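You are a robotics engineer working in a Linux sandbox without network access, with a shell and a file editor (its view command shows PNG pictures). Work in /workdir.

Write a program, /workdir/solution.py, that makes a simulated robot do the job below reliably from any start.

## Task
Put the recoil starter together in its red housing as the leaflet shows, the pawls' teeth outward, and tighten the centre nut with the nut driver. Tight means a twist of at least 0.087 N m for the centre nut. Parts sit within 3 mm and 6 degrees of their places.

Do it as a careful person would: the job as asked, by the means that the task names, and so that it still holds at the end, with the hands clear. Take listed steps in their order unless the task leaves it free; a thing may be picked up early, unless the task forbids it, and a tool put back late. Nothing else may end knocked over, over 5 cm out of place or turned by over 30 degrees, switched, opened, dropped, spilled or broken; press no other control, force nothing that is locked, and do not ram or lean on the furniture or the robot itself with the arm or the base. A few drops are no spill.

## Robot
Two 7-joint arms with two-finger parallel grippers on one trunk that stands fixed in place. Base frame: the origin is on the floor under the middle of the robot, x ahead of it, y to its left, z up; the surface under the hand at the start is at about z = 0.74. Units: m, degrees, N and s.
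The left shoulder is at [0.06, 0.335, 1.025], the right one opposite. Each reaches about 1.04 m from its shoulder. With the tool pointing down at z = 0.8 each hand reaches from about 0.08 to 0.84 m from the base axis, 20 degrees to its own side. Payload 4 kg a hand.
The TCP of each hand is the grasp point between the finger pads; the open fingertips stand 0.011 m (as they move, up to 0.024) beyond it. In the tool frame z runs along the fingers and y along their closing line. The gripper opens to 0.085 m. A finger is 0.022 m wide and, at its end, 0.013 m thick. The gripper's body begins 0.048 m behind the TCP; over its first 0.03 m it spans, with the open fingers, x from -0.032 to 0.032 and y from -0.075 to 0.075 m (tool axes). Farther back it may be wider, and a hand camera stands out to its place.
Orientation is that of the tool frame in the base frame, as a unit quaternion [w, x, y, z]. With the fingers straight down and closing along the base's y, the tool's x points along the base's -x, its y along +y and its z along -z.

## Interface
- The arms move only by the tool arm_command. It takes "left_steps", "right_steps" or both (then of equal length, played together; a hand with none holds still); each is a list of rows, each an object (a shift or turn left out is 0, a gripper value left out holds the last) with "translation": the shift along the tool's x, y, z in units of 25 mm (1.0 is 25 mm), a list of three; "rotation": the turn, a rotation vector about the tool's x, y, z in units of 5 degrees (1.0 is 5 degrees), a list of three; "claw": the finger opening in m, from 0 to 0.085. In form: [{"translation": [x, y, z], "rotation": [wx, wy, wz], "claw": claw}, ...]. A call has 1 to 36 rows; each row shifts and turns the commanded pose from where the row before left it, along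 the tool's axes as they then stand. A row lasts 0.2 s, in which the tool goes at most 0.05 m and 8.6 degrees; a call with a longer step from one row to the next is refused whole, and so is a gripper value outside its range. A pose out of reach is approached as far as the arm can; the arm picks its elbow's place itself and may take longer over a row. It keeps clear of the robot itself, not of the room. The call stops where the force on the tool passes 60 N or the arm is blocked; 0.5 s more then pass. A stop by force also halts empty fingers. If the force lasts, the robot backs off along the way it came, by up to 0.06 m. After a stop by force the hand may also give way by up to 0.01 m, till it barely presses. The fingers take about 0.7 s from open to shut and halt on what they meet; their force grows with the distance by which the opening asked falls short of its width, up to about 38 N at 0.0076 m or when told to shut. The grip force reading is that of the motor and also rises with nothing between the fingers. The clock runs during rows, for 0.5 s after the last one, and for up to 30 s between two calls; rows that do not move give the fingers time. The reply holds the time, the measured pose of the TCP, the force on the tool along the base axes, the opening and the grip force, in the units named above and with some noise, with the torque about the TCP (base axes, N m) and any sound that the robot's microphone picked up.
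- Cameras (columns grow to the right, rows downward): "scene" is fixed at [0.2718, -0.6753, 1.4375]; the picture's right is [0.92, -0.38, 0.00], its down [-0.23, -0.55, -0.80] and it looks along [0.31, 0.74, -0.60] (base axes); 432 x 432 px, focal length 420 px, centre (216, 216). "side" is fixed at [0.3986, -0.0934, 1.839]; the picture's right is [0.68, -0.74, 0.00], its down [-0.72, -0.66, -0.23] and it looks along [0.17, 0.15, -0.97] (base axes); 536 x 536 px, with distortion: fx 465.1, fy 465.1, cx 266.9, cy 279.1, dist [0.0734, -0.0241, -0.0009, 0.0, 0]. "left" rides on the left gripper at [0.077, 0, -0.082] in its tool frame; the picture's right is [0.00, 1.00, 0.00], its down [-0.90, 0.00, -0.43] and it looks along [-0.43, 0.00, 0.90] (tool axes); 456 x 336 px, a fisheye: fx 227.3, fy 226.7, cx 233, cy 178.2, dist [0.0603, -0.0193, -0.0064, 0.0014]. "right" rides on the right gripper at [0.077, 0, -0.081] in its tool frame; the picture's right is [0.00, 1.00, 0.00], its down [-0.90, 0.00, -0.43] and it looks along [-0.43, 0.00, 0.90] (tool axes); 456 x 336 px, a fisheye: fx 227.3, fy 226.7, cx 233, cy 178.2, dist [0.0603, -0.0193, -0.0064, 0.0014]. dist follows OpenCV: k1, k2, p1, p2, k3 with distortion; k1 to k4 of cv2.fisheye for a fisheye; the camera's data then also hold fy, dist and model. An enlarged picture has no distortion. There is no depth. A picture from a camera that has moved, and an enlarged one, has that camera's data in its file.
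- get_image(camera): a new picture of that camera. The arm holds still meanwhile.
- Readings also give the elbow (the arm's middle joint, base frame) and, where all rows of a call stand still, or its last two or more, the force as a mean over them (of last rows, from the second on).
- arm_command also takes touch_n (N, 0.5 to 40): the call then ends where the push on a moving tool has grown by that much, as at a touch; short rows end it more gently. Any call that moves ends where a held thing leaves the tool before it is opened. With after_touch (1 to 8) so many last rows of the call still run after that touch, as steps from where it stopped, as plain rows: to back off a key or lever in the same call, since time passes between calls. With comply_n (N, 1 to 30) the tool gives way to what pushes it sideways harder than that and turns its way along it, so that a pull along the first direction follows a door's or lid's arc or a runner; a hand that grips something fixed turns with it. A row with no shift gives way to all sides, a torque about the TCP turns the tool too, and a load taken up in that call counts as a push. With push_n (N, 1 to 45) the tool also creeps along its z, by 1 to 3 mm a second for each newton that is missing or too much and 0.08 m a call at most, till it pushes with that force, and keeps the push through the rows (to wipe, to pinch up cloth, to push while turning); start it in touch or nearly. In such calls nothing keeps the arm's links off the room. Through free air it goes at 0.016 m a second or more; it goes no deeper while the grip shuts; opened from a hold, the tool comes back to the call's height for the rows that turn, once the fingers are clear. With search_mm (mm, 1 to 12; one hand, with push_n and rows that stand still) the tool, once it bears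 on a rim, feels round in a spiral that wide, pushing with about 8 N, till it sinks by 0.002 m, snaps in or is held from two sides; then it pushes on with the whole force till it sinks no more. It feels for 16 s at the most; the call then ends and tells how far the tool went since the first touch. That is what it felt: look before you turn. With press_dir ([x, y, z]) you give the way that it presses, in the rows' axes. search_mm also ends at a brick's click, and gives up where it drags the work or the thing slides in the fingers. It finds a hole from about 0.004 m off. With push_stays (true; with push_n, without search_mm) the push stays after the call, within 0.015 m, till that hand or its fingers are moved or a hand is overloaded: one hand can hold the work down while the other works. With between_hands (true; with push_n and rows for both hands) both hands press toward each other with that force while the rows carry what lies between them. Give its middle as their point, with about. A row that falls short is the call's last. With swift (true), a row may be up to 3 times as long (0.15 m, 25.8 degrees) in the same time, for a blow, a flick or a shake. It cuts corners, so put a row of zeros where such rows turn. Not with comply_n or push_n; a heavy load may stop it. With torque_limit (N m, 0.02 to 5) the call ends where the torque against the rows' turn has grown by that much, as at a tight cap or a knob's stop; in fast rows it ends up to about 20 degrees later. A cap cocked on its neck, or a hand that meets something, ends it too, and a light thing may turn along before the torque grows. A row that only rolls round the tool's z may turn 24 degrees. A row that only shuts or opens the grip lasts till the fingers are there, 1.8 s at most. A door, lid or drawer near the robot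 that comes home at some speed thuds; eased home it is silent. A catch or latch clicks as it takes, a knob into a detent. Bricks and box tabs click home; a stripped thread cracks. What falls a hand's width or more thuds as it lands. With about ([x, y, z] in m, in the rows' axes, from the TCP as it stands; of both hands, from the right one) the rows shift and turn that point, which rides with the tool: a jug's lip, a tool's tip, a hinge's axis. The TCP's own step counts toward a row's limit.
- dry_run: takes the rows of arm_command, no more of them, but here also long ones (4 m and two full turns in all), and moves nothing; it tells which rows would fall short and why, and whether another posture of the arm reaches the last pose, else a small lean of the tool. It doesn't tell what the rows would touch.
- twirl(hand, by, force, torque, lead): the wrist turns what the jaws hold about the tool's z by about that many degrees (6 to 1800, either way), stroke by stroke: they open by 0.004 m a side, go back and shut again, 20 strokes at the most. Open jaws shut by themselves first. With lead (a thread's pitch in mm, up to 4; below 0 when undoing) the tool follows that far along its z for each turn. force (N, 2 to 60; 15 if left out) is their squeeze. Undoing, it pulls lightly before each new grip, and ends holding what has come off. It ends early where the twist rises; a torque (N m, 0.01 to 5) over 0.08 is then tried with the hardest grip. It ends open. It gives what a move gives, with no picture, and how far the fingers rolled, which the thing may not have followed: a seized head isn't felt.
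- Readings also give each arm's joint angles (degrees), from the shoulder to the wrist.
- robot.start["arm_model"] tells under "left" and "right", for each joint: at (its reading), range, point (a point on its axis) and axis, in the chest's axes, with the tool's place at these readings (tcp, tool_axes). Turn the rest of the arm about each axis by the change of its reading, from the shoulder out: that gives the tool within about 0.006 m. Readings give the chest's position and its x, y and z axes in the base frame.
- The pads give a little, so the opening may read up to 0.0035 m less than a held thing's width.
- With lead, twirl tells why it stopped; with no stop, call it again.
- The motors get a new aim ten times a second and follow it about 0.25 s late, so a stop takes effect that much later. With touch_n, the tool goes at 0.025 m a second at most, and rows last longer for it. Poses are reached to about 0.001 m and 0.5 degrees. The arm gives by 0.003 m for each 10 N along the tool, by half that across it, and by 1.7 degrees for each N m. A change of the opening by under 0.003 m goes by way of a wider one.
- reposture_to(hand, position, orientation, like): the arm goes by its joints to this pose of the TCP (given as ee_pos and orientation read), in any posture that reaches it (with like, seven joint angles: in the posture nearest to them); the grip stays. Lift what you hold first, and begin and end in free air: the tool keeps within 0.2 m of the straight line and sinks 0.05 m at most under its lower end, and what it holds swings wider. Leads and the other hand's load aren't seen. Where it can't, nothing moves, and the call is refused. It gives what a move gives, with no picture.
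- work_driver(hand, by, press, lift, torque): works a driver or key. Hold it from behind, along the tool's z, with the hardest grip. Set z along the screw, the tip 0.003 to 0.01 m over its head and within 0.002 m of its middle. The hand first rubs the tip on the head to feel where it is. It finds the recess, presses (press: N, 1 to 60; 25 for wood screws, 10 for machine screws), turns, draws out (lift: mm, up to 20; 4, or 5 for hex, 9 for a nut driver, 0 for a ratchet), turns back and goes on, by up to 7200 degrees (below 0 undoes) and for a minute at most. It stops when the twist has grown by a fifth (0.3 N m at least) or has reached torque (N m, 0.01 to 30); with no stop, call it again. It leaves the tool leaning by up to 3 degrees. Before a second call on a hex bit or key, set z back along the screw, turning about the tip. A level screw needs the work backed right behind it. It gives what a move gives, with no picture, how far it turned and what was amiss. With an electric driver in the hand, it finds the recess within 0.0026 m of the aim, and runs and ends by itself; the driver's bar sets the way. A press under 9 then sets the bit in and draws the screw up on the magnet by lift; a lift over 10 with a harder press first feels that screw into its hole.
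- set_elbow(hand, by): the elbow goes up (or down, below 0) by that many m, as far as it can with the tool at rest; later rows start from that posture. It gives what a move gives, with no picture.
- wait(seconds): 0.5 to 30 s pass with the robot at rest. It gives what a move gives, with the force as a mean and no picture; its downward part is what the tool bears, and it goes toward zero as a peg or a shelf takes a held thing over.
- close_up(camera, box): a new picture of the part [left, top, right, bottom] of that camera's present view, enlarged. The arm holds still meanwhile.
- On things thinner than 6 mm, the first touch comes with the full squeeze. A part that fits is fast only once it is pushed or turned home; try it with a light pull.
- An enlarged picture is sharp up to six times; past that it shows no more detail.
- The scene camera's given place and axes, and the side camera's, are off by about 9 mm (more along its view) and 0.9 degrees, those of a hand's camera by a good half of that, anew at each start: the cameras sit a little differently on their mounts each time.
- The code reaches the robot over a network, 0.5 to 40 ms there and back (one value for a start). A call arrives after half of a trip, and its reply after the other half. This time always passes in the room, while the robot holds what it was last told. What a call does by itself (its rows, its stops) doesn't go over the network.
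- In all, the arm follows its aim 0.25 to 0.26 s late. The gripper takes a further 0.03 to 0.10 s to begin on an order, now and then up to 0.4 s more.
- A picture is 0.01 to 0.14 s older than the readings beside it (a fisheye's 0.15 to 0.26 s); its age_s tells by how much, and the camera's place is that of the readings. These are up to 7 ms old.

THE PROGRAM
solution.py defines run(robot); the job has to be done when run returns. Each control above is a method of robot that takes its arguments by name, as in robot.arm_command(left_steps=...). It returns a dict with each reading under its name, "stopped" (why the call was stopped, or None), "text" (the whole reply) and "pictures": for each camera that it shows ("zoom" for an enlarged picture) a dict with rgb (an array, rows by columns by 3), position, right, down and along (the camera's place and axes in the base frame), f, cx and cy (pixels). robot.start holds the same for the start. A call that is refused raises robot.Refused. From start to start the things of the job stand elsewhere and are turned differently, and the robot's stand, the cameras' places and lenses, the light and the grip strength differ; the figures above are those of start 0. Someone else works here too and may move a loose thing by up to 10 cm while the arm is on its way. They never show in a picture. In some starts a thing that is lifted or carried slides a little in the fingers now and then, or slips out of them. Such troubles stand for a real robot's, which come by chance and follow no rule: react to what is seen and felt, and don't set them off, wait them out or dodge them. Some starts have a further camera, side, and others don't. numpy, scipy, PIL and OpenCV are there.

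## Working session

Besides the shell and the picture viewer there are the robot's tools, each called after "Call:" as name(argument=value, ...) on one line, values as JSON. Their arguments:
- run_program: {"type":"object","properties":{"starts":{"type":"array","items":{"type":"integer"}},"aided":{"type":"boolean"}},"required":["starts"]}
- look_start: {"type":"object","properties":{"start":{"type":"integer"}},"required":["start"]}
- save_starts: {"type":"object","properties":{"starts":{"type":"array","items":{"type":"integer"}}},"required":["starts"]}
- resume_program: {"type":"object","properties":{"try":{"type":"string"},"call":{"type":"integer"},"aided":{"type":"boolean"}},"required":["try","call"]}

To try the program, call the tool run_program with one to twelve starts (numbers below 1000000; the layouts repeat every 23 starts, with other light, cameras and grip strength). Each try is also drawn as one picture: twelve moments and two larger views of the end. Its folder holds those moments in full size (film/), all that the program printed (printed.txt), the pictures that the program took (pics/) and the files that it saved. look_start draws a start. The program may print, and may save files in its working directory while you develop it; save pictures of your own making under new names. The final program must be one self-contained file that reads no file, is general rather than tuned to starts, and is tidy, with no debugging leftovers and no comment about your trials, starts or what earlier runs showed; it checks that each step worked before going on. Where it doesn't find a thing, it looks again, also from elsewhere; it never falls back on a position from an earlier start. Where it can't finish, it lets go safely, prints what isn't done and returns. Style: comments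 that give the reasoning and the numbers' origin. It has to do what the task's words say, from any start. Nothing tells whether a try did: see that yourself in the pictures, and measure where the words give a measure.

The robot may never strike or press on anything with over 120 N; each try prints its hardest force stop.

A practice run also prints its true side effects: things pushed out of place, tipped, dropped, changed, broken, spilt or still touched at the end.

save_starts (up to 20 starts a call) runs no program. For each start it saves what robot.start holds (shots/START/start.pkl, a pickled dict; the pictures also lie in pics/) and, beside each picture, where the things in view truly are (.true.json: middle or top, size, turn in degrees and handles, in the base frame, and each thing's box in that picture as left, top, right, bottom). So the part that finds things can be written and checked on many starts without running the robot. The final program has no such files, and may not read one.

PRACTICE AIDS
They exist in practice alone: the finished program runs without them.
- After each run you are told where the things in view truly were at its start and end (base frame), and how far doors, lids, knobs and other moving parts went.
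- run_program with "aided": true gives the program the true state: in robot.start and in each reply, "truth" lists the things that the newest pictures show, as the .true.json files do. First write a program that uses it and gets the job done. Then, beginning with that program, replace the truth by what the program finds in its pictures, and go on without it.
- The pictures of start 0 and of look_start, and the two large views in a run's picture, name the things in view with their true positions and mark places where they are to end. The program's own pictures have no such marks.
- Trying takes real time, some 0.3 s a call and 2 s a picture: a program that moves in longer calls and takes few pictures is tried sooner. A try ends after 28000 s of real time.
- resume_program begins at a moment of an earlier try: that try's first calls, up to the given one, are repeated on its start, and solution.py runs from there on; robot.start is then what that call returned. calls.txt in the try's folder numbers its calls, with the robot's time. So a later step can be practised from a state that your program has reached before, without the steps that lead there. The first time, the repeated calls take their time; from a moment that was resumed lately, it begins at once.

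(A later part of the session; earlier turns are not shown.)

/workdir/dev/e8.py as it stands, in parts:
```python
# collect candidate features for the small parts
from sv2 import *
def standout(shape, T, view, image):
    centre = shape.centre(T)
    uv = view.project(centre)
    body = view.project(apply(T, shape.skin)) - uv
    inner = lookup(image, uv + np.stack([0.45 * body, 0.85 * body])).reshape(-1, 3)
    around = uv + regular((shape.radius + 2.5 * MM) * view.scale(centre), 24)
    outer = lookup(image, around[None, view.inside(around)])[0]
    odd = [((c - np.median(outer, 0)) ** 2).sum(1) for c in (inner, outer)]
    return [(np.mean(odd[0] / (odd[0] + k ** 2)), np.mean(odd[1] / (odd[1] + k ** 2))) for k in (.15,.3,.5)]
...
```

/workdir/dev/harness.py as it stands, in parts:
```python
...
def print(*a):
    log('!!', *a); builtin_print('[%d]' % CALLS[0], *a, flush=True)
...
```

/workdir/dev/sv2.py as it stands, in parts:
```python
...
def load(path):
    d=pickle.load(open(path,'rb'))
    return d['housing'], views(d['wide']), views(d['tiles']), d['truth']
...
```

View /workdir/v/s1.png

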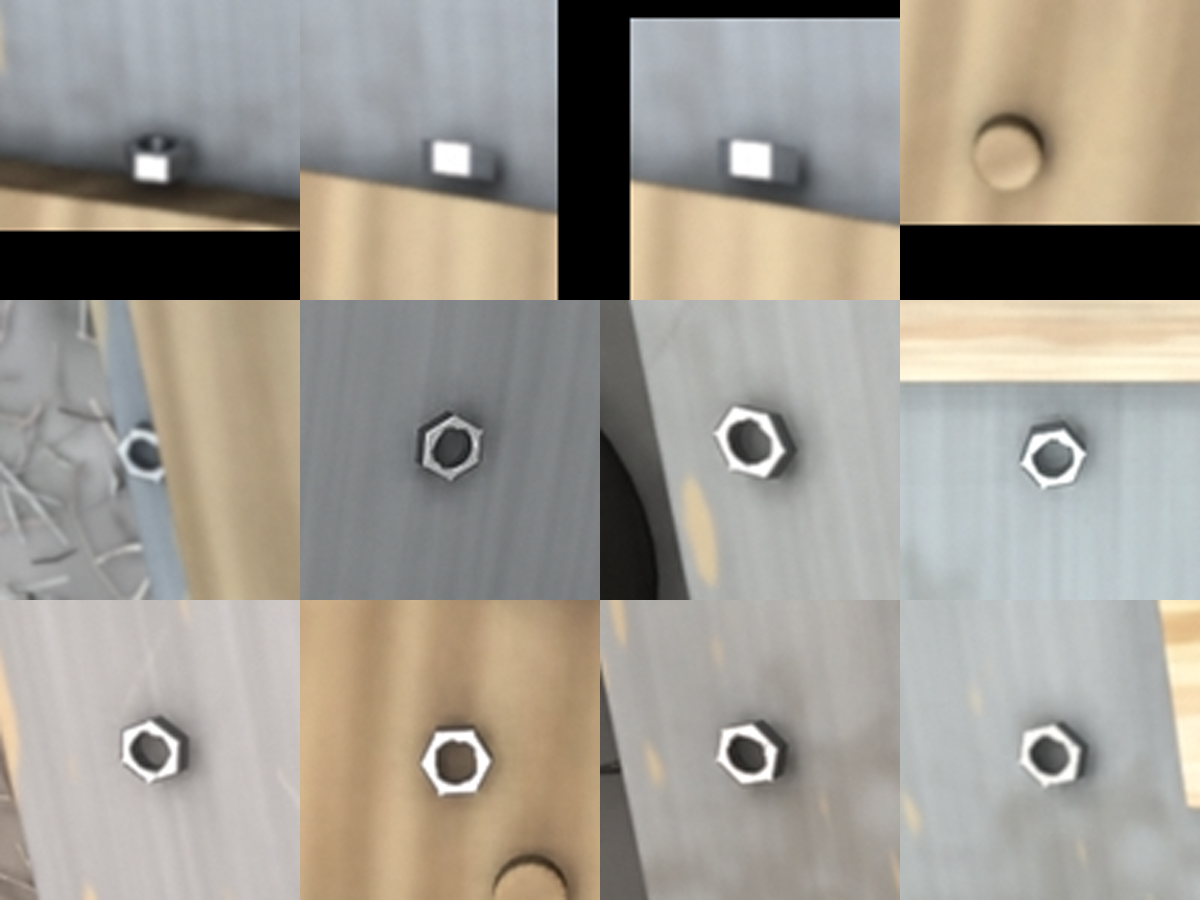

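```bash
cd /workdir/dev; export OMP_NUM_THREADS=1; python3 - <<'E'
s=open('e8.py').read()
s=s.replace("    odd = [((c","    return inner, outer\n    odd = [((c")
s=s.replace("from sv2 import *","from sv2 import *")
open('e8.py','w').write(s)
E
cp sol.py /tmp/sol_copy.py; nohup python3 e8.py 23 24 25 26 27 28 29 30 31 32 33 34 > /tmp/a.txt 2>&1 &
cd /workdir; tail -c 300 solution.py
```

```text
name']].append(t)
    return v
Hand.look = _look2
def keep_survey(job):
    pickle.dump(dict(housing=job.bench.housing.pose, wide=[plain(v) for v in job.wide_views], tiles=[plain(v) for v in job.tiles],
                     truth=[t for ts in TRUTHS.values() for t in ts]), open('survey.pkl', 'wb'))
```

Call:
run_program(starts=[2,8], aided=true)

```text
start 2: the program ran to its end; ended at 411 s after 225 calls; force stops 0; side effects: none; picture: runs/041_start2/film.png
truly, at the start (base frame, m): spring cassette middle [0.749, 0.238, 0.746], turned 89.0 degrees; blue thrust washer middle [0.629, -0.198, 0.766], turned -96.0 degrees; rope reel middle [0.602, 0.272, 0.755], turned 72.0 degrees; orange pawl middle [0.59, 0.092, 0.763], turned -125.0 degrees; orange pawl middle [0.434, -0.092, 0.747], turned -168.0 degrees; friction spring middle [0.439, -0.353, 0.746], turned -167.0 degrees; guide plate middle [0.743, -0.228, 0.746], turned 169.0 degrees; steel washer middle [0.623, -0.258, 0.765], turned -96.0 degrees; centre nut middle [0.597, -0.081, 0.742], turned 160.0 degrees; starter parts holder middle [0.573, -0.253, 0.752], turned -96.0 degrees
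truly, at the end (base frame, m): spring cassette middle [0.603, 0.086, 0.777], turned 94.0 degrees; blue thrust washer middle [0.629, -0.198, 0.766], turned -96.0 degrees; rope reel middle [0.602, 0.272, 0.755], turned 72.0 degrees; orange pawl middle [0.444, 0.21, 0.747], turned -61.0 degrees; orange pawl middle [0.434, -0.092, 0.747], turned -168.0 degrees; friction spring middle [0.439, -0.353, 0.746], turned -167.0 degrees; guide plate middle [0.743, -0.228, 0.746], turned 169.0 degrees; steel washer middle [0.623, -0.258, 0.765], turned -96.0 degrees; centre nut middle [0.597, -0.081, 0.742], turned 160.0 degrees; starter parts holder middle [0.573, -0.253, 0.752], turned -96.0 degrees
[116] Trying again, as the left hand stopped in row 14 (left hand): the held thing left the tool; the commanded pose is now the measured one.
[221] Gave up, as the spring cassette is nowhere to be seen. Not done: fitting the spring cassette, fitting the blue washer, fitting the rope reel, fitting the pawl, fitting the pawl, fitting the friction spring, fitting the guide plate, fitting the steel washer, running the nut down, setting the reel ahead, tightening the nut, putting the driver back, lining the reel up.

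start 8: the program ran to its end; ended at 976 s after 469 calls; force stops 0; side effects: none; picture: runs/041_start8/film.png
truly, at the start (base frame, m): spring cassette middle [0.702, 0.324, 0.746], turned -88.0 degrees; blue thrust washer middle [0.607, -0.106, 0.766], turned -92.0 degrees; rope reel middle [0.537, 0.363, 0.755], turned -79.0 degrees; orange pawl middle [0.58, -0.036, 0.75], turned 88.0 degrees; orange pawl middle [0.626, -0.298, 0.747], turned 12.0 degrees; friction spring middle [0.448, -0.293, 0.746], turned -4.0 degrees; guide plate middle [0.752, -0.135, 0.746], turned 100.0 degrees; steel washer middle [0.605, -0.166, 0.765], turned -92.0 degrees; centre nut middle [0.59, -0.204, 0.758], turned 34.0 degrees; starter parts holder middle [0.555, -0.164, 0.752], turned -92.0 degrees; nut driver middle [0.73, 0.103, 0.755], turned -82.0 degrees
truly, at the end (base frame, m): spring cassette middle [0.555, 0.1, 0.762], turned -115.0 degrees; blue thrust washer middle [0.555, 0.101, 0.77], turned -80.0 degrees; rope reel middle [0.554, 0.101, 0.788], turned -91.0 degrees; orange pawl middle [0.554, 0.069, 0.805], turned -91.0 degrees; orange pawl middle [0.555, 0.132, 0.805], turned 89.0 degrees; friction spring middle [0.555, 0.099, 0.808], turned -16.0 degrees; guide plate middle [0.556, 0.1, 0.82], turned 111.0 degrees; steel washer middle [0.554, 0.1, 0.827], turned -84.0 degrees; centre nut middle [0.555, 0.1, 0.83], turned -71.0 degrees
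[465] The starter is assembled and its nut is tight.
```

```bash
cd /workdir; cut -c1-260 runs/041_start2/log.txt | tail -50; cat /tmp/a.txt | tr '\n' ' '
```

```text
[21 45] CHECKPOINT 14 cpu 4
[57 93] inspect rope reel 0.73 [0.6024, 0.273, 0.7546] 0
[62 111] inspect guide plate 0.93 [0.7435, -0.228, 0.7457] 0
[67 122] inspect spring cassette 0.83 [0.7486, 0.2381, 0.7457] 0
[72 141] inspect blue washer 0.89 [0.6298, -0.1982, 0.7662] 0
[76 151] inspect steel washer 0.92 [0.6238, -0.2577, 0.7647] 0
[80 186] inspect pawl 0.77 [0.435, -0.0918, 0.7472] 0
[85 226] inspect pawl 0.73 [0.59, 0.0919, 0.7632] 0
[90 250] inspect friction spring 0.85 [0.439, -0.3531, 0.7457] 0
[94 261] inspect centre nut 0.65 [0.5976, -0.0808, 0.7421] 0
[94 261] stock 
      housing [0.555, 0.05, 0.788] rest 0
      leaflet [0.986, 0.052, 0.831] rest 0
      holder [0.573, -0.252, 0.752] rest 0
      rope reel [0.602, 0.273, 0.755] rest 0
      guide plate [0.744, -0.228, 0.746] rest 0
      spring cassette [0.749, 0.238, 0.746] rest 0
      nut driver [0.749, 0.078, 0.754] rest 0
      blue washer [0.63, -0.198, 0.766] rest 0
      steel washer [0.624, -0.258, 0.765] rest 0
      pawl [0.435, -0.092, 0.747] rest 0
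      pawl [0.59, 0.092, 0.763] rest 0
      friction spring [0.439, -0.353, 0.746] rest 0
      centre nut [0.598, -0.081, 0.742] rest 0
[94 261] CHECKPOINT 13 cpu 161
[94 261] relocate pawl False right [0.4426, 0.2141, 0.7397]
[96 268] hover pawl 0.88 [-0.25 -0.56 -0.  ]
[100 272] grip pawl [-0.05 -0.26  1.23] 0.9
[102 276] inhand pawl 0.85 [-0.21 -0.08 -0.62] [-0.49 -1.76  2.29] [0.4452, 0.21, 0.7623] [([0.444, 0.211, 0.763], -64.0, 1), ([0.434, -0.092, 0.747], -168.0, 0)]
[111 293] hover spring cassette 0.9 [0.35 0.37 0.  ]
[115 297] grip spring cassette [-0.04  0.12  0.04] -0.8
[116 300]   stop arm_command stopped in row 14 (left hand): the held thing left the tool; the commanded pose is now the measured one
[116 300] !! Trying again, as the left hand stopped in row 14 (left hand): the held thing left the tool; the commanded pose is now the measured one.
[121 305] seat spring cassette 0.03 [ 0.23  0.35 -0.68] 2.0 0.3 [([0.603, 0.086, 0.777], 94.0, 33)]
[126 310] inspect spring cassette 0.0 [0.5552, 0.0512, 0.8417] 0
[142 333] inspect spring cassette 0.0 [0.6028, 0.087, 0.772] 0
[178 364] inspect spring cassette 0.0 [0.6043, 0.0859, 0.7702] 0
[182 372] inspect spring cassette 0.0 [0.8586, 0.6787, 0.7331] 0
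[217 401] inspect spring cassette 0.0 [0.504, 0.0679, 0.7529] 0
[221 405] inspect spring cassette 0.11 [0.4966, 0.0214, 0.7872] 0
[221 405] !! Gave up, as the spring cassette is nowhere to be seen. Not done: fitting the spring cassette, fitting the blue washer, fitting the rope reel, fitting the pawl, fitting the pawl, fitting the friction spring, fitting the guide plate, fitting the ste
23 742 24 750 25 677 26 771 27 876 28 647 29 861 30 827 31 761 32 728 33 684 34 690 
```

View /workdir/runs/041_start2/film.png

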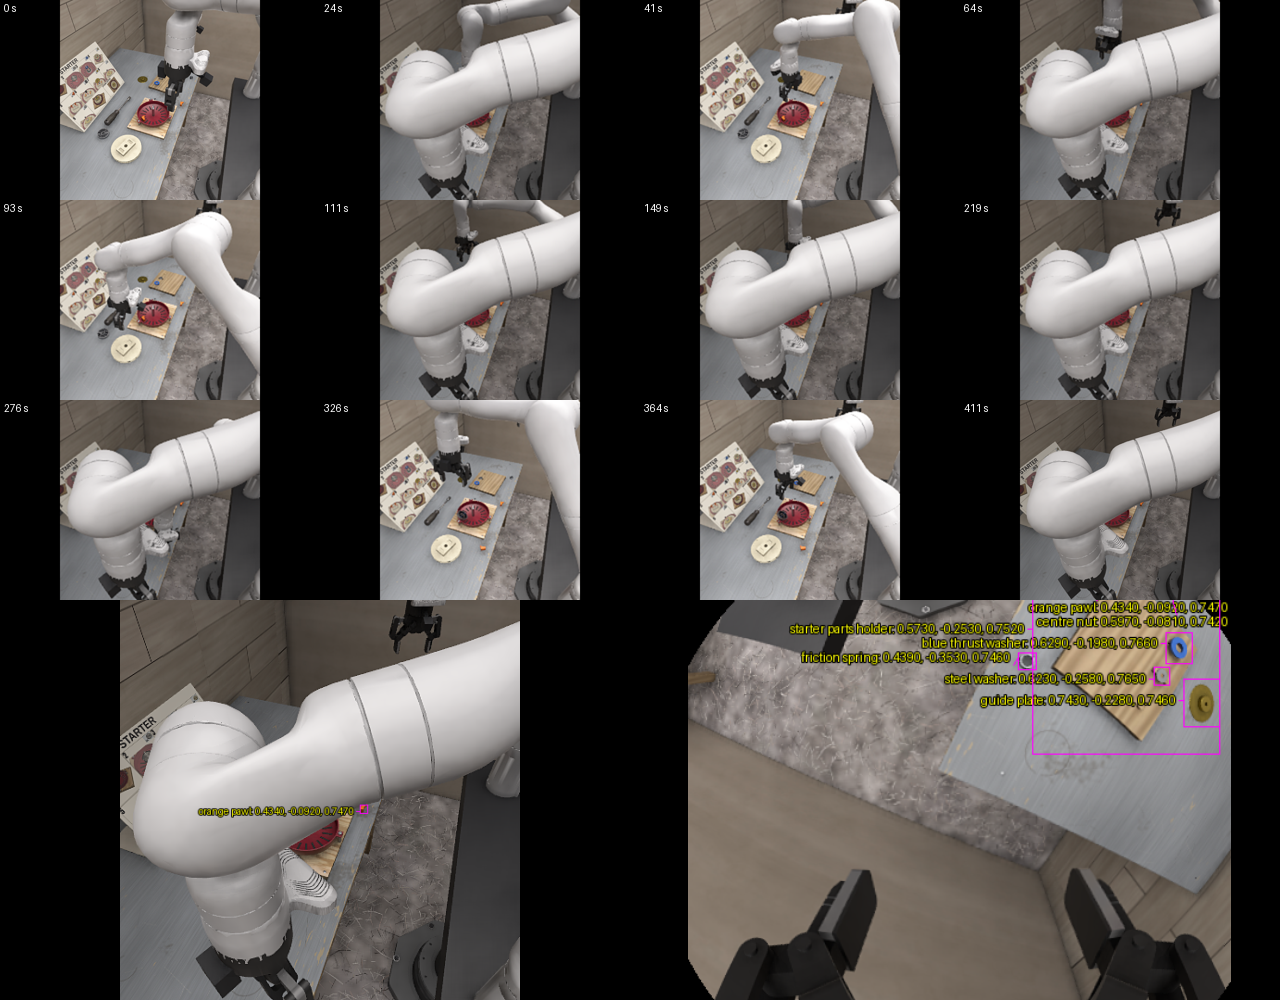

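```bash
cd /workdir; grep -H -A3 "left the tool; the comm" runs/0[34]*/log.txt | grep -v '!!' | cut -c1-230; echo; grep -H "grip \|!!" runs/039_start5/log.txt | cut -c1-200 | tail; echo;  cut -c1-200 runs/041_start8/log.txt | sed -n 12,200p | grep -v "^      \|CHECKPOINT"
```

```text
runs/038_start2/log.txt:[115 294]   stop arm_command stopped in row 7 (left hand): the held thing left the tool; the commanded pose is now the measured one
runs/038_start2/log.txt-[121 300] inspect spring cassette 0.08 [0.6833, 0.1536, 0.746] 0
runs/038_start2/log.txt-[135 313] inspect spring cassette 0.91 [0.75, 0.238, 0.746] 0
runs/038_start2/log.txt-[137 319] hover spring cassette 0.9 [ 0.09 -0.41 -0.  ]
--
runs/038_start2/log.txt:[142 325]   stop arm_command stopped in row 7 (left hand): the held thing left the tool; the commanded pose is now the measured one
runs/038_start2/log.txt-[148 331] inspect spring cassette -0.01 [0.6635, 0.1373, 0.7588] 0
runs/038_start2/log.txt-[162 344] inspect spring cassette 0.9 [0.7481, 0.2436, 0.746] 0
runs/038_start2/log.txt-[164 349] hover spring cassette 0.89 [-0.34 -0.19  0.  ]
--
runs/039_start7/log.txt:[271 527]   stop arm_command stopped in row 8 (right hand): the held thing left the tool; the commanded pose is now the measured one
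runs/039_start7/log.txt-[277 533] inspect guide plate 0.09 [0.6541, -0.0512, 0.7455] 0
runs/039_start7/log.txt-[291 546] inspect guide plate 0.95 [0.7124, -0.1797, 0.7455] 0
runs/039_start7/log.txt-[293 550] hover guide plate 0.91 [-0.3   0.51  0.  ]
--
runs/041_start2/log.txt:[116 300]   stop arm_command stopped in row 14 (left hand): the held thing left the tool; the commanded pose is now the measured one
runs/041_start2/log.txt-[121 305] seat spring cassette 0.03 [ 0.23  0.35 -0.68] 2.0 0.3 [([0.603, 0.086, 0.777], 94.0, 33)]
runs/041_start2/log.txt-[126 310] inspect spring cassette 0.0 [0.5552, 0.0512, 0.8417] 0
runs/041_start2/log.txt-[142 333] inspect spring cassette 0.0 [0.6028, 0.087, 0.772] 0


[95 263] hover spring cassette 0.88 [ 0.37 -0.14  0.  ]
[99 267] grip spring cassette [ 0.47 -0.26  0.06] 0.0
[101 270] inhand spring cassette 0.75 [-0.06 -0.18  0.83] [-0.05 -0.34  0.12] [0.5559, 0.0989, 0.8489] [([0.556, 0.099, 0.85], -116.0, 0)]
[107 278] insert spring cassette [0. 0.] 14.2 14.0 [-1.   1.1 -0.5] [ 0.22 -0.21]
[113 284] seat spring cassette 0.87 [ 0.06  0.68 -1.5 ] 2.5 0.2 [([0.555, 0.1, 0.762], -115.0, 0)]
[115 288] hover blue washer 0.95 [-0.54  0.13 -0.  ]
[119 292] grip blue washer [-0.3  -0.7  -0.61] -1.0
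[121 295] inhand blue washer 0.88 [-0.18 -0.08  0.55] [-0.23 -0.85 -0.02] [0.5537, 0.0998, 0.8463] [([0.554, 0.1, 0.847], -81.0, 1)]
[127 303] insert blue washer [0. 0.] 1.1 0.6 [ 0.6 -0.9 -0.1] [0.06 0.73]
[133 309] seat blue washer 0.89 [-0.34  0.76  1.08] 3.4 0.0 [([0.555, 0.101, 0.77], -78.0, 0)]
[135 314] hover rope reel 0.82 [ 0.67 -0.22 -0.01]
[139 319] grip rope reel [-0.19 -0.41  0.04] 0.5
[141 322] inhand rope reel 0.82 [-0.18 -0.14  1.16] [-0.08 -0.04 -0.39] [0.5565, 0.1005, 0.8581] [([0.556, 0.101, 0.859], -88.0, 0)]
[147 330] insert rope reel [0. 0.] 0.8 0.0 [-0.3 -0.3 -1. ] [0.14 0.13]
[153 338] seat rope reel 0.8 [-0.36  0.4  -0.04] 0.7 -0.0 [([0.555, 0.101, 0.788], -88.0, 0)]
[156 346] hover pawl 0.91 [ 0.41  0.32 -0.  ]
[160 351] grip pawl [ 0.34  0.57 -0.44] 0.1
[162 355] inhand pawl 0.78 [-0.05 -0.05  0.85] [-0.19  0.82  0.22] [0.552, 0.1316, 0.8174] [([0.58, -0.036, 0.75], 88.0, 90), ([0.552, 0.131, 0.818], 92.0, 0)]
[166 358] insert pawl [0. 0.] -0.1 0.0 [-0.5 -0.1  0. ] [0.08 0.27]
[173 370] seat pawl 0.72 [ 0.27 -0.52  0.34] 1.6 1.0 [([0.58, -0.036, 0.75], 88.0, 90), ([0.554, 0.132, 0.805], 93.0, 0)]
[173 370] relocate pawl False left [0.5507, -0.1148, 0.7608]
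[175 375] hover pawl 0.87 [-0.22  0.23 -0.  ]
[179 380] grip pawl [-0.57 -0.21 -0.72] -0.1
[181 383] inhand pawl 0.81 [ 0.15 -0.23  0.49] [-0.07  2.08  0.16] [0.5449, -0.1093, 0.7804] [([0.544, -0.109, 0.781], 3.0, 90), ([0.554, 0.132, 0.805], 93.0, 0)]
[191 394] inspect pawl 0.72 [0.545, -0.1101, 0.7657] 1
[191 394] relocate pawl True left [0.5418, -0.1127, 0.7565]
[193 403] hover pawl 0.82 [ 0.19 -0.41 -0.  ]
[197 408] grip pawl [-0.1   0.41  0.23] 0.2
[199 414] inhand pawl 0.89 [-0.27 -0.04  0.85] [ 0.39 -1.33 -1.23] [0.5442, -0.1106, 0.7789] [([0.545, -0.11, 0.78], 40.0, 6), ([0.554, 0.132, 0.805], 93.0, 0)]
[210 432] inspect pawl 0.82 [0.5476, -0.1096, 0.7634] 0
[212 439] hover pawl 0.89 [ 0.34  0.54 -0.  ]
[216 444] grip pawl [0.87 0.02 0.26] 0.2
[218 449] inhand pawl 0.76 [-0.41 -0.07 -0.46] [ 0.22  1.83 -0.05] [0.5563, 0.0684, 0.819] [([0.556, 0.069, 0.819], -88.0, 0), ([0.554, 0.132, 0.805], 93.0, 0)]
[222 453]   stop arm_command stopped in row 2 (right hand): the force on the tool changed
[222 453] insert pawl [0. 0.] 5.3 0.0 [-0.4  0.1  0.7] [ 0.25 -0.03]
[225 455] insert pawl [0. 0.] 4.5 0.0 [-0.6 -2.8  5.3] [ 0.89 -0.49]
[228 458]   stop arm_command stopped in row 2 (right hand): the force on the tool changed
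[228 458] insert pawl [0.9 0. ] 5.2 0.0 [ 0.3 -0.4 -0.2] [1.29 0.21]
[231 461]   stop arm_command stopped in row 2 (right hand): the force on the tool changed
[231 461] insert pawl [0.  0.9] 5.1 0.0 [0.2 0.5 0.1] [0.59 0.11]
[234 464]   stop arm_command stopped in row 2 (right hand): the force on the tool changed
[234 464] insert pawl [-0.9  0. ] 4.5 0.0 [0.1 0.2 0. ] [-0.01 -0.09]
[237 466] insert pawl [-0.  -0.9] 0.5 0.0 [-0.4  0.4  2. ] [-0.41 -0.89]
[244 480] seat pawl 0.82 [-1.39  0.3  -0.3 ] 3.0 1.4 [([0.556, 0.069, 0.805], -88.0, 0), ([0.553, 0.132, 0.805], 93.0, 0)]
[246 484] hover friction spring 0.84 [-0.02  0.36  0.  ]
[250 488] grip friction spring [-0.53  0.13 -0.7 ] 0.3
[252 493] inhand friction spring 0.74 [-0.13 -0.06  1.38] [-0.07 -1.2  -0.02] [0.5552, 0.101, 0.8488] [([0.555, 0.101, 0.849], -6.0, 0)]
[258 499] insert friction spring [0. 0.] 0.4 0.0 [ 0.5  0.6 -0.2] [-0.01 -0.56]
[265 510] seat friction spring 0.88 [ 0.28 -0.45  0.55] 2.4 -0.0 [([0.555, 0.099, 0.809], -7.0, 0)]
[268 519] hover guide plate 0.91 [-0.5   0.39 -0.  ]
[272 523] grip guide plate [0.46 0.26 0.14] -0.4
[274 527] inhand guide plate 0.85 [ 0.11 -0.1   0.28] [0.15 0.35 0.06] [0.5545, 0.1004, 0.8488] [([0.555, 0.1, 0.849], 124.0, 0)]
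[278 530]   stop arm_command stopped in row 3 (right hand): the force on the tool changed
[278 530] insert guide plate [0. 0.] 21.6 0.0 [-1.2  0.5  0. ] [ 1.12 -0.79]
[282 534] insert guide plate [0. 0.] 0.9 0.0 [-2.3 -0.6  0.6] [0.09 0.02]
[289 547] seat guide plate 0.91 [ 1.14  0.43 -1.  ] 0.1 -1.8 [([0.556, 0.1, 0.821], 124.0, 0)]
[292 556] hover steel washer 0.94 [ 0.12  0.03 -0.  ]
[296 559] grip steel washer [ 0.93 -0.54  0.16] 0.0
[298 563] inhand steel washer 0.82 [ 0.1  -0.01  0.37] [-0.09  0.49 -0.  ] [0.5559, 0.0998, 0.8452] [([0.556, 0.1, 0.846], -72.0, 1)]
[302 566] insert steel washer [0. 0.] 1.5 1.9 [-0.4  1.   0.3] [-0.46  0.54]
[309 578] seat steel washer 0.93 [-0.09  0.53  0.18] 2.1 0.0 [([0.555, 0.1, 0.828], -69.0, 0)]
[312 585] hover centre nut 0.77 [-0.77  0.47 -0.  ]
[316 589] grip centre nut [-0.1   0.57 -0.55] 0.2
[318 592] inhand centre nut 0.7 [ 0.21 -0.01  0.19] [ 0.04 -0.78 -0.05] [0.5539, 0.0996, 0.845] [([0.554, 0.099, 0.845], 61.0, 0)]
[322 596] insert centre nut [0. 0.] -0.8 0.0 [0.8 1.1 0.7] [ 0.01 -0.47]
[323 597]   stop arm_command stopped in row 1 (right hand): the force on the tool changed
[324 644] twirl 2 {'fingers rolled': 720.0, 'strokes': 5} [ 0.43 -0.16 21.31]
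[332 656] nut 0.7 [ 0.11 -0.03 -3.92] 28.9021 [([0.555, 0.1, 0.835], 61.0, 0)]
[337 723] twirl 2.5 {'fingers rolled': 900.0, 'strokes': 6} [ 0.43 -0.26 19.91]
[338 775]   stop twirl the twist at the wrist rose to the torque asked for
[338 775] twirl 2.18 {'stopped': 'the twist at the wrist rose to the torque asked for', 'fingers rolled': 464.0, 'strokes': 5} [-0.17 -0.26 18.11]
[339 785]   stop twirl the twist at the wrist rose to the torque asked for
[339 785] twirl 0.89 {'stopped': 'the twist at the wrist rose to the torque asked for', 'fingers rolled': 2.0, 'strokes': 2} [-0.17 -0.16 18.11]
[345 794] nut 0.7 [ 0.43  0.06 -8.15] -17.0474 [([0.555, 0.1, 0.831], 131.0, 0)]
[349 799] reel 0.79 0.5 [([0.554, 0.101, 0.788], -89.0, 0)]
[360 816] reel 0.74 3.2 [([0.554, 0.101, 0.788], -86.0, 0)]
[364 822] inspect driver 0.71 [0.729, 0.1025, 0.754] 98.3756
[366 830] hover nut driver 0.78 [ 0.43  0.8  -0.  ]
[370 836] grip nut driver [-0.78 -0.51  0.1 ] -0.5
[376 850] whole 0.67 [-0.59 -0.1   0.  ]
[378 850] sight 0.66 [0.61, 0.67] [0.39, 0.57] tip [ 1.8  -1.21 -0.15] nut [ 0.63 -1.52 -6.62] 42 neck [-1.29  0.22 14.31] 0.0275 
[389 866]   hook 62:[ 1.1 -0.5 -1.2] 60:[-0.6  1.4 -1. ] 52:[-0.3  0.2 -1.1] 44:[-0.9  0.3 -0.7] 36:[-1.  -0.1 -2.3] 28:[-1.2 -1.2 -3.9] 25:[-1.4  0.8 -4.6]
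[391 868] stroke 25 -11 -11 None [-0.3 -1.4 -5.6] [-0.26, 0.13, -0.03]
[394 870] try True False [(91.0, 0.828), (-73.0, 0.826), (120.0, 0.814), (-87.0, 0.773)]
[397 874] whole 0.7 [ 0.46  0.21 -0.  ]
[399 874] sight 0.7 [0.6, 0.66] [0.42, 0.6] tip [-0.13  0.81 -0.09] nut [ 0.49 -1.14 -6.86] 1 neck [-1.36 -0.09 14.68] 0.0275 
[403 880]   stop arm_command stopped in row 1 (left hand): the force on the tool changed 
[408 888]   hook 65:[ 1.2 -0.3 -0.6] 63:[-0.3  0.3 -0.4] 55:[-0.6 -0.3 -1.1] 47:[-1.  -0.3 -3. ] 44:[-0.9  0.1 -3.6]
[410 890] stroke 44 -12 -11 None [-1.3 -1.6 -0.9] [-0.31, 0.16, 0.05]
[413 893] try True False [(31.0, 0.828), (-78.0, 0.826), (116.0, 0.814), (-89.0, 0.773)]
[416 897] whole 0.68 [ 0.2   0.33 -0.  ]
[418 897] sight 0.68 [0.58, 0.62] [0.3, 0.61] tip [-1.15  0.66  0.38] nut [ 0.42 -1.3  -6.96] 0 neck [-1.56  0.09 14.2 ] 0.0275 
[422 902]   stop arm_command stopped in row 1 (left hand): the force on the tool changed 
[426 908]   hook 65:[ 1.4  0.3 -0.5] 63:[-0.   0.2 -0.9] 55:[-0.9  0.4 -2.4] 52:[-0.7 -0.  -5. ]
[428 912] stroke 52 -11 -11 None [-0.7 -0.9 -4. ] [-0.19, 0.13, 0.16]
[431 914] try True False [(-29.0, 0.828), (-81.0, 0.826), (113.0, 0.814), (-90.0, 0.773)]
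[434 918] whole 0.69 [ 0.51  0.53 -0.  ]
[436 918] sight 0.67 [0.59, 0.66] [0.48, 0.5] tip [-0.88  1.11 -0.42] nut [ 0.5  -1.15 -7.15] 51 neck [-1.33 -0.05 14.73] 0.0275 
[440 923]   stop arm_command stopped in row 1 (left hand): the force on the tool changed 
[444 929]   hook 65:[ 1.3 -0.2 -0.8] 63:[-0.1 -0.  -1.2] 55:[-0.6  0.5 -3. ] 52:[-0.6  0.3 -5.3]
[446 931]   stop arm_command stopped in row 5 (left hand): the torque grew by the amount asked; the commanded pose is now the measured one
[446 931] stroke 52 23 -11 stopped in row 5 (left hand): the torque grew by t [-0.2  0.4 -1.3] [0.05, 0.03, -0.01]
[448 934]   stop arm_command stopped in row 4 (left hand): the torque grew by the amount asked; the commanded pose is now the measured one
[448 934] stroke 27 8 -11 stopped in row 4 (left hand): the torque grew by t [-0.1 -0.4 -1.6] [0.02, 0.03, 0.02]
[451 936] try True True [(-71.0, 0.828), (-84.0, 0.826), (111.0, 0.814), (-91.0, 0.772)]
[461 960] inspect driver 0.73 [0.7277, 0.1051, 0.754] 97.0558
[461 960] driver off 0.0018 0.9773
[465 968] reel 0.71 -1.7 [([0.554, 0.101, 0.788], -91.0, 0)]
[465 968] !! The starter is assembled and its nut is tight.
```

```bash
cd /workdir/dev; cat > e10.py <<'E'
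import pickle, numpy as np
R={s:pickle.load(open(f'/tmp/rows{s}.pkl','rb')) for s in range(23,35)}
def odd(r,k=.5):
    i,o=r['so']; m=np.median(o,0); d=[((c-m)**2).sum(1) for c in (i,o)]
    return np.mean(d[0]/(d[0]+k*k))-np.mean(d[1]/(d[1]+k*k))
def tint(r,f,pi,po):
    i,o=r['so']; return np.percentile(f(i),pi)-np.percentile(f(o),po)
F={'blue':lambda t:t[:,2]-t[:,0],'steel':lambda t:t[:,2],'pawl':lambda t:np.minimum(t[:,0]-t[:,1],t[:,1]-t[:,2]),'friction':lambda t:-t[:,0],'centre nut':lambda t:t[:,2]}
def ev(shape,f,show=False):
    res=[]
    for s,rows in R.items():
        rs=[(f(r),r) for r in rows if r['shape']==shape]
        for k in ((0,1) if shape=='pawl' else (0,)):
            t=max([v for v,r in rs if r['k']==k and r['d']<.008],default=-9)
            fs=sorted([(v,r) for v,r in rs if r['d']>.02], key=lambda x:-x[0]); above=[]
            for v,r in fs:
                if v>t and all(np.linalg.norm(r['c'][:2]-q['c'][:2])>.008 for q in above): above.append(r)
            res.append((t-fs[0][0], len(above), s, t, fs[0][1]['near'], fs[0][1]['c'].round(3)))
    res.sort(key=lambda r:r[0])
    if show: print(shape, [(round(float(r[0]),2),r[1],r[2],round(float(r[3]),2),r[4],r[5].tolist()) for r in res[:4]])
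    return ' '.join('%.2f/%d'%r[:2] for r in res[:4])
for shape in F:
    print(shape,'base',ev(shape,lambda r:r['m']))
    for pi,po in ((75,75),(90,90),(100,100),(90,50)):
        print('  ',pi,po,' | '.join(ev(shape,lambda r:r['m']+np.clip(w*tint(r,F[shape],pi,po),-c,c)) for w,c in ((.5,.25),(1,.25),(2,.4))))
E
python3 e10.py
```

```text
blue base 0.27/0 0.31/0 0.31/0 0.36/0
   75 75 0.30/0 0.30/0 0.36/0 0.43/0 | 0.27/0 0.30/0 0.35/0 0.37/0 | 0.22/0 0.28/0 0.37/0 0.39/0
   90 90 0.25/0 0.27/0 0.28/0 0.42/0 | 0.18/0 0.20/0 0.20/0 0.37/0 | 0.04/0 0.09/0 0.10/0 0.35/0
   100 100 0.25/0 0.27/0 0.28/0 0.38/0 | 0.18/0 0.20/0 0.20/0 0.31/0 | 0.05/0 0.08/0 0.09/0 0.18/0
   90 50 0.42/0 0.46/0 0.47/0 0.49/0 | 0.37/0 0.41/0 0.41/0 0.41/0 | 0.37/0 0.41/0 0.41/0 0.41/0
steel base 0.09/0 0.10/0 0.13/0 0.15/0
   75 75 0.18/0 0.31/0 0.32/0 0.42/0 | 0.09/0 0.20/0 0.20/0 0.33/0 | 0.09/0 0.20/0 0.20/0 0.29/0
   90 90 0.12/0 0.30/0 0.30/0 0.30/0 | 0.09/0 0.20/0 0.20/0 0.26/0 | 0.09/0 0.20/0 0.20/0 0.26/0
   100 100 0.10/0 0.22/0 0.26/0 0.29/0 | 0.09/0 0.20/0 0.20/0 0.26/0 | 0.09/0 0.20/0 0.20/0 0.26/0
   90 50 0.09/0 0.20/0 0.23/0 0.26/0 | 0.09/0 0.19/0 0.20/0 0.20/0 | 0.09/0 0.17/0 0.20/0 0.20/0
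pawl base -0.17/34 0.02/0 0.04/0 0.09/0
   75 75 -0.03/1 0.15/0 0.16/0 0.17/0 | 0.08/0 0.20/0 0.24/0 0.26/0 | 0.18/0 0.20/0 0.31/0 0.36/0
   90 90 -0.01/1 0.16/0 0.18/0 0.18/0 | 0.07/0 0.20/0 0.27/0 0.27/0 | 0.20/0 0.22/0 0.38/0 0.38/0
   100 100 0.02/0 0.20/0 0.21/0 0.27/0 | 0.09/0 0.26/0 0.26/0 0.28/0 | 0.24/0 0.26/0 0.41/0 0.42/0
   90 50 -0.03/2 0.15/0 0.16/0 0.16/0 | -0.02/1 0.13/0 0.21/0 0.26/0 | -0.03/1 0.06/0 0.17/0 0.25/0
friction base -0.06/3 0.23/0 0.29/0 0.31/0
   75 75 0.09/0 0.21/0 0.30/0 0.37/0 | 0.04/0 0.21/0 0.22/0 0.31/0 | 0.01/0 0.04/0 0.20/0 0.31/0
   90 90 0.06/0 0.15/0 0.24/0 0.27/0 | -0.06/2 0.12/0 0.13/0 0.14/0 | -0.11/2 -0.07/1 -0.06/2 0.13/0
   100 100 -0.03/2 0.19/0 0.21/0 0.29/0 | -0.06/2 0.21/0 0.23/0 0.27/0 | -0.06/2 0.07/0 0.23/0 0.24/0
   90 50 0.03/0 0.29/0 0.32/0 0.34/0 | -0.06/2 0.23/0 0.29/0 0.31/0 | -0.06/2 0.23/0 0.29/0 0.31/0
centre nut base -0.24/67 0.04/0 0.08/0 0.11/0
   75 75 -0.07/15 0.00/0 0.09/0 0.10/0 | -0.02/1 0.04/0 0.10/0 0.12/0 | 0.01/0 0.04/0 0.06/0 0.07/0
   90 90 -0.07/6 0.08/0 0.14/0 0.14/0 | 0.00/0 0.02/0 0.18/0 0.20/0 | -0.01/1 0.05/0 0.12/0 0.18/0
   100 100 -0.04/3 0.10/0 0.17/0 0.17/0 | 0.05/0 0.06/0 0.13/0 0.23/0 | 0.06/0 0.13/0 0.20/0 0.23/0
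   90 50 -0.21/17 -0.00/1 0.08/0 0.10/0 | -0.24/12 0.08/0 0.11/0 0.13/0 | -0.24/15 0.09/0 0.11/0 0.11/0
```

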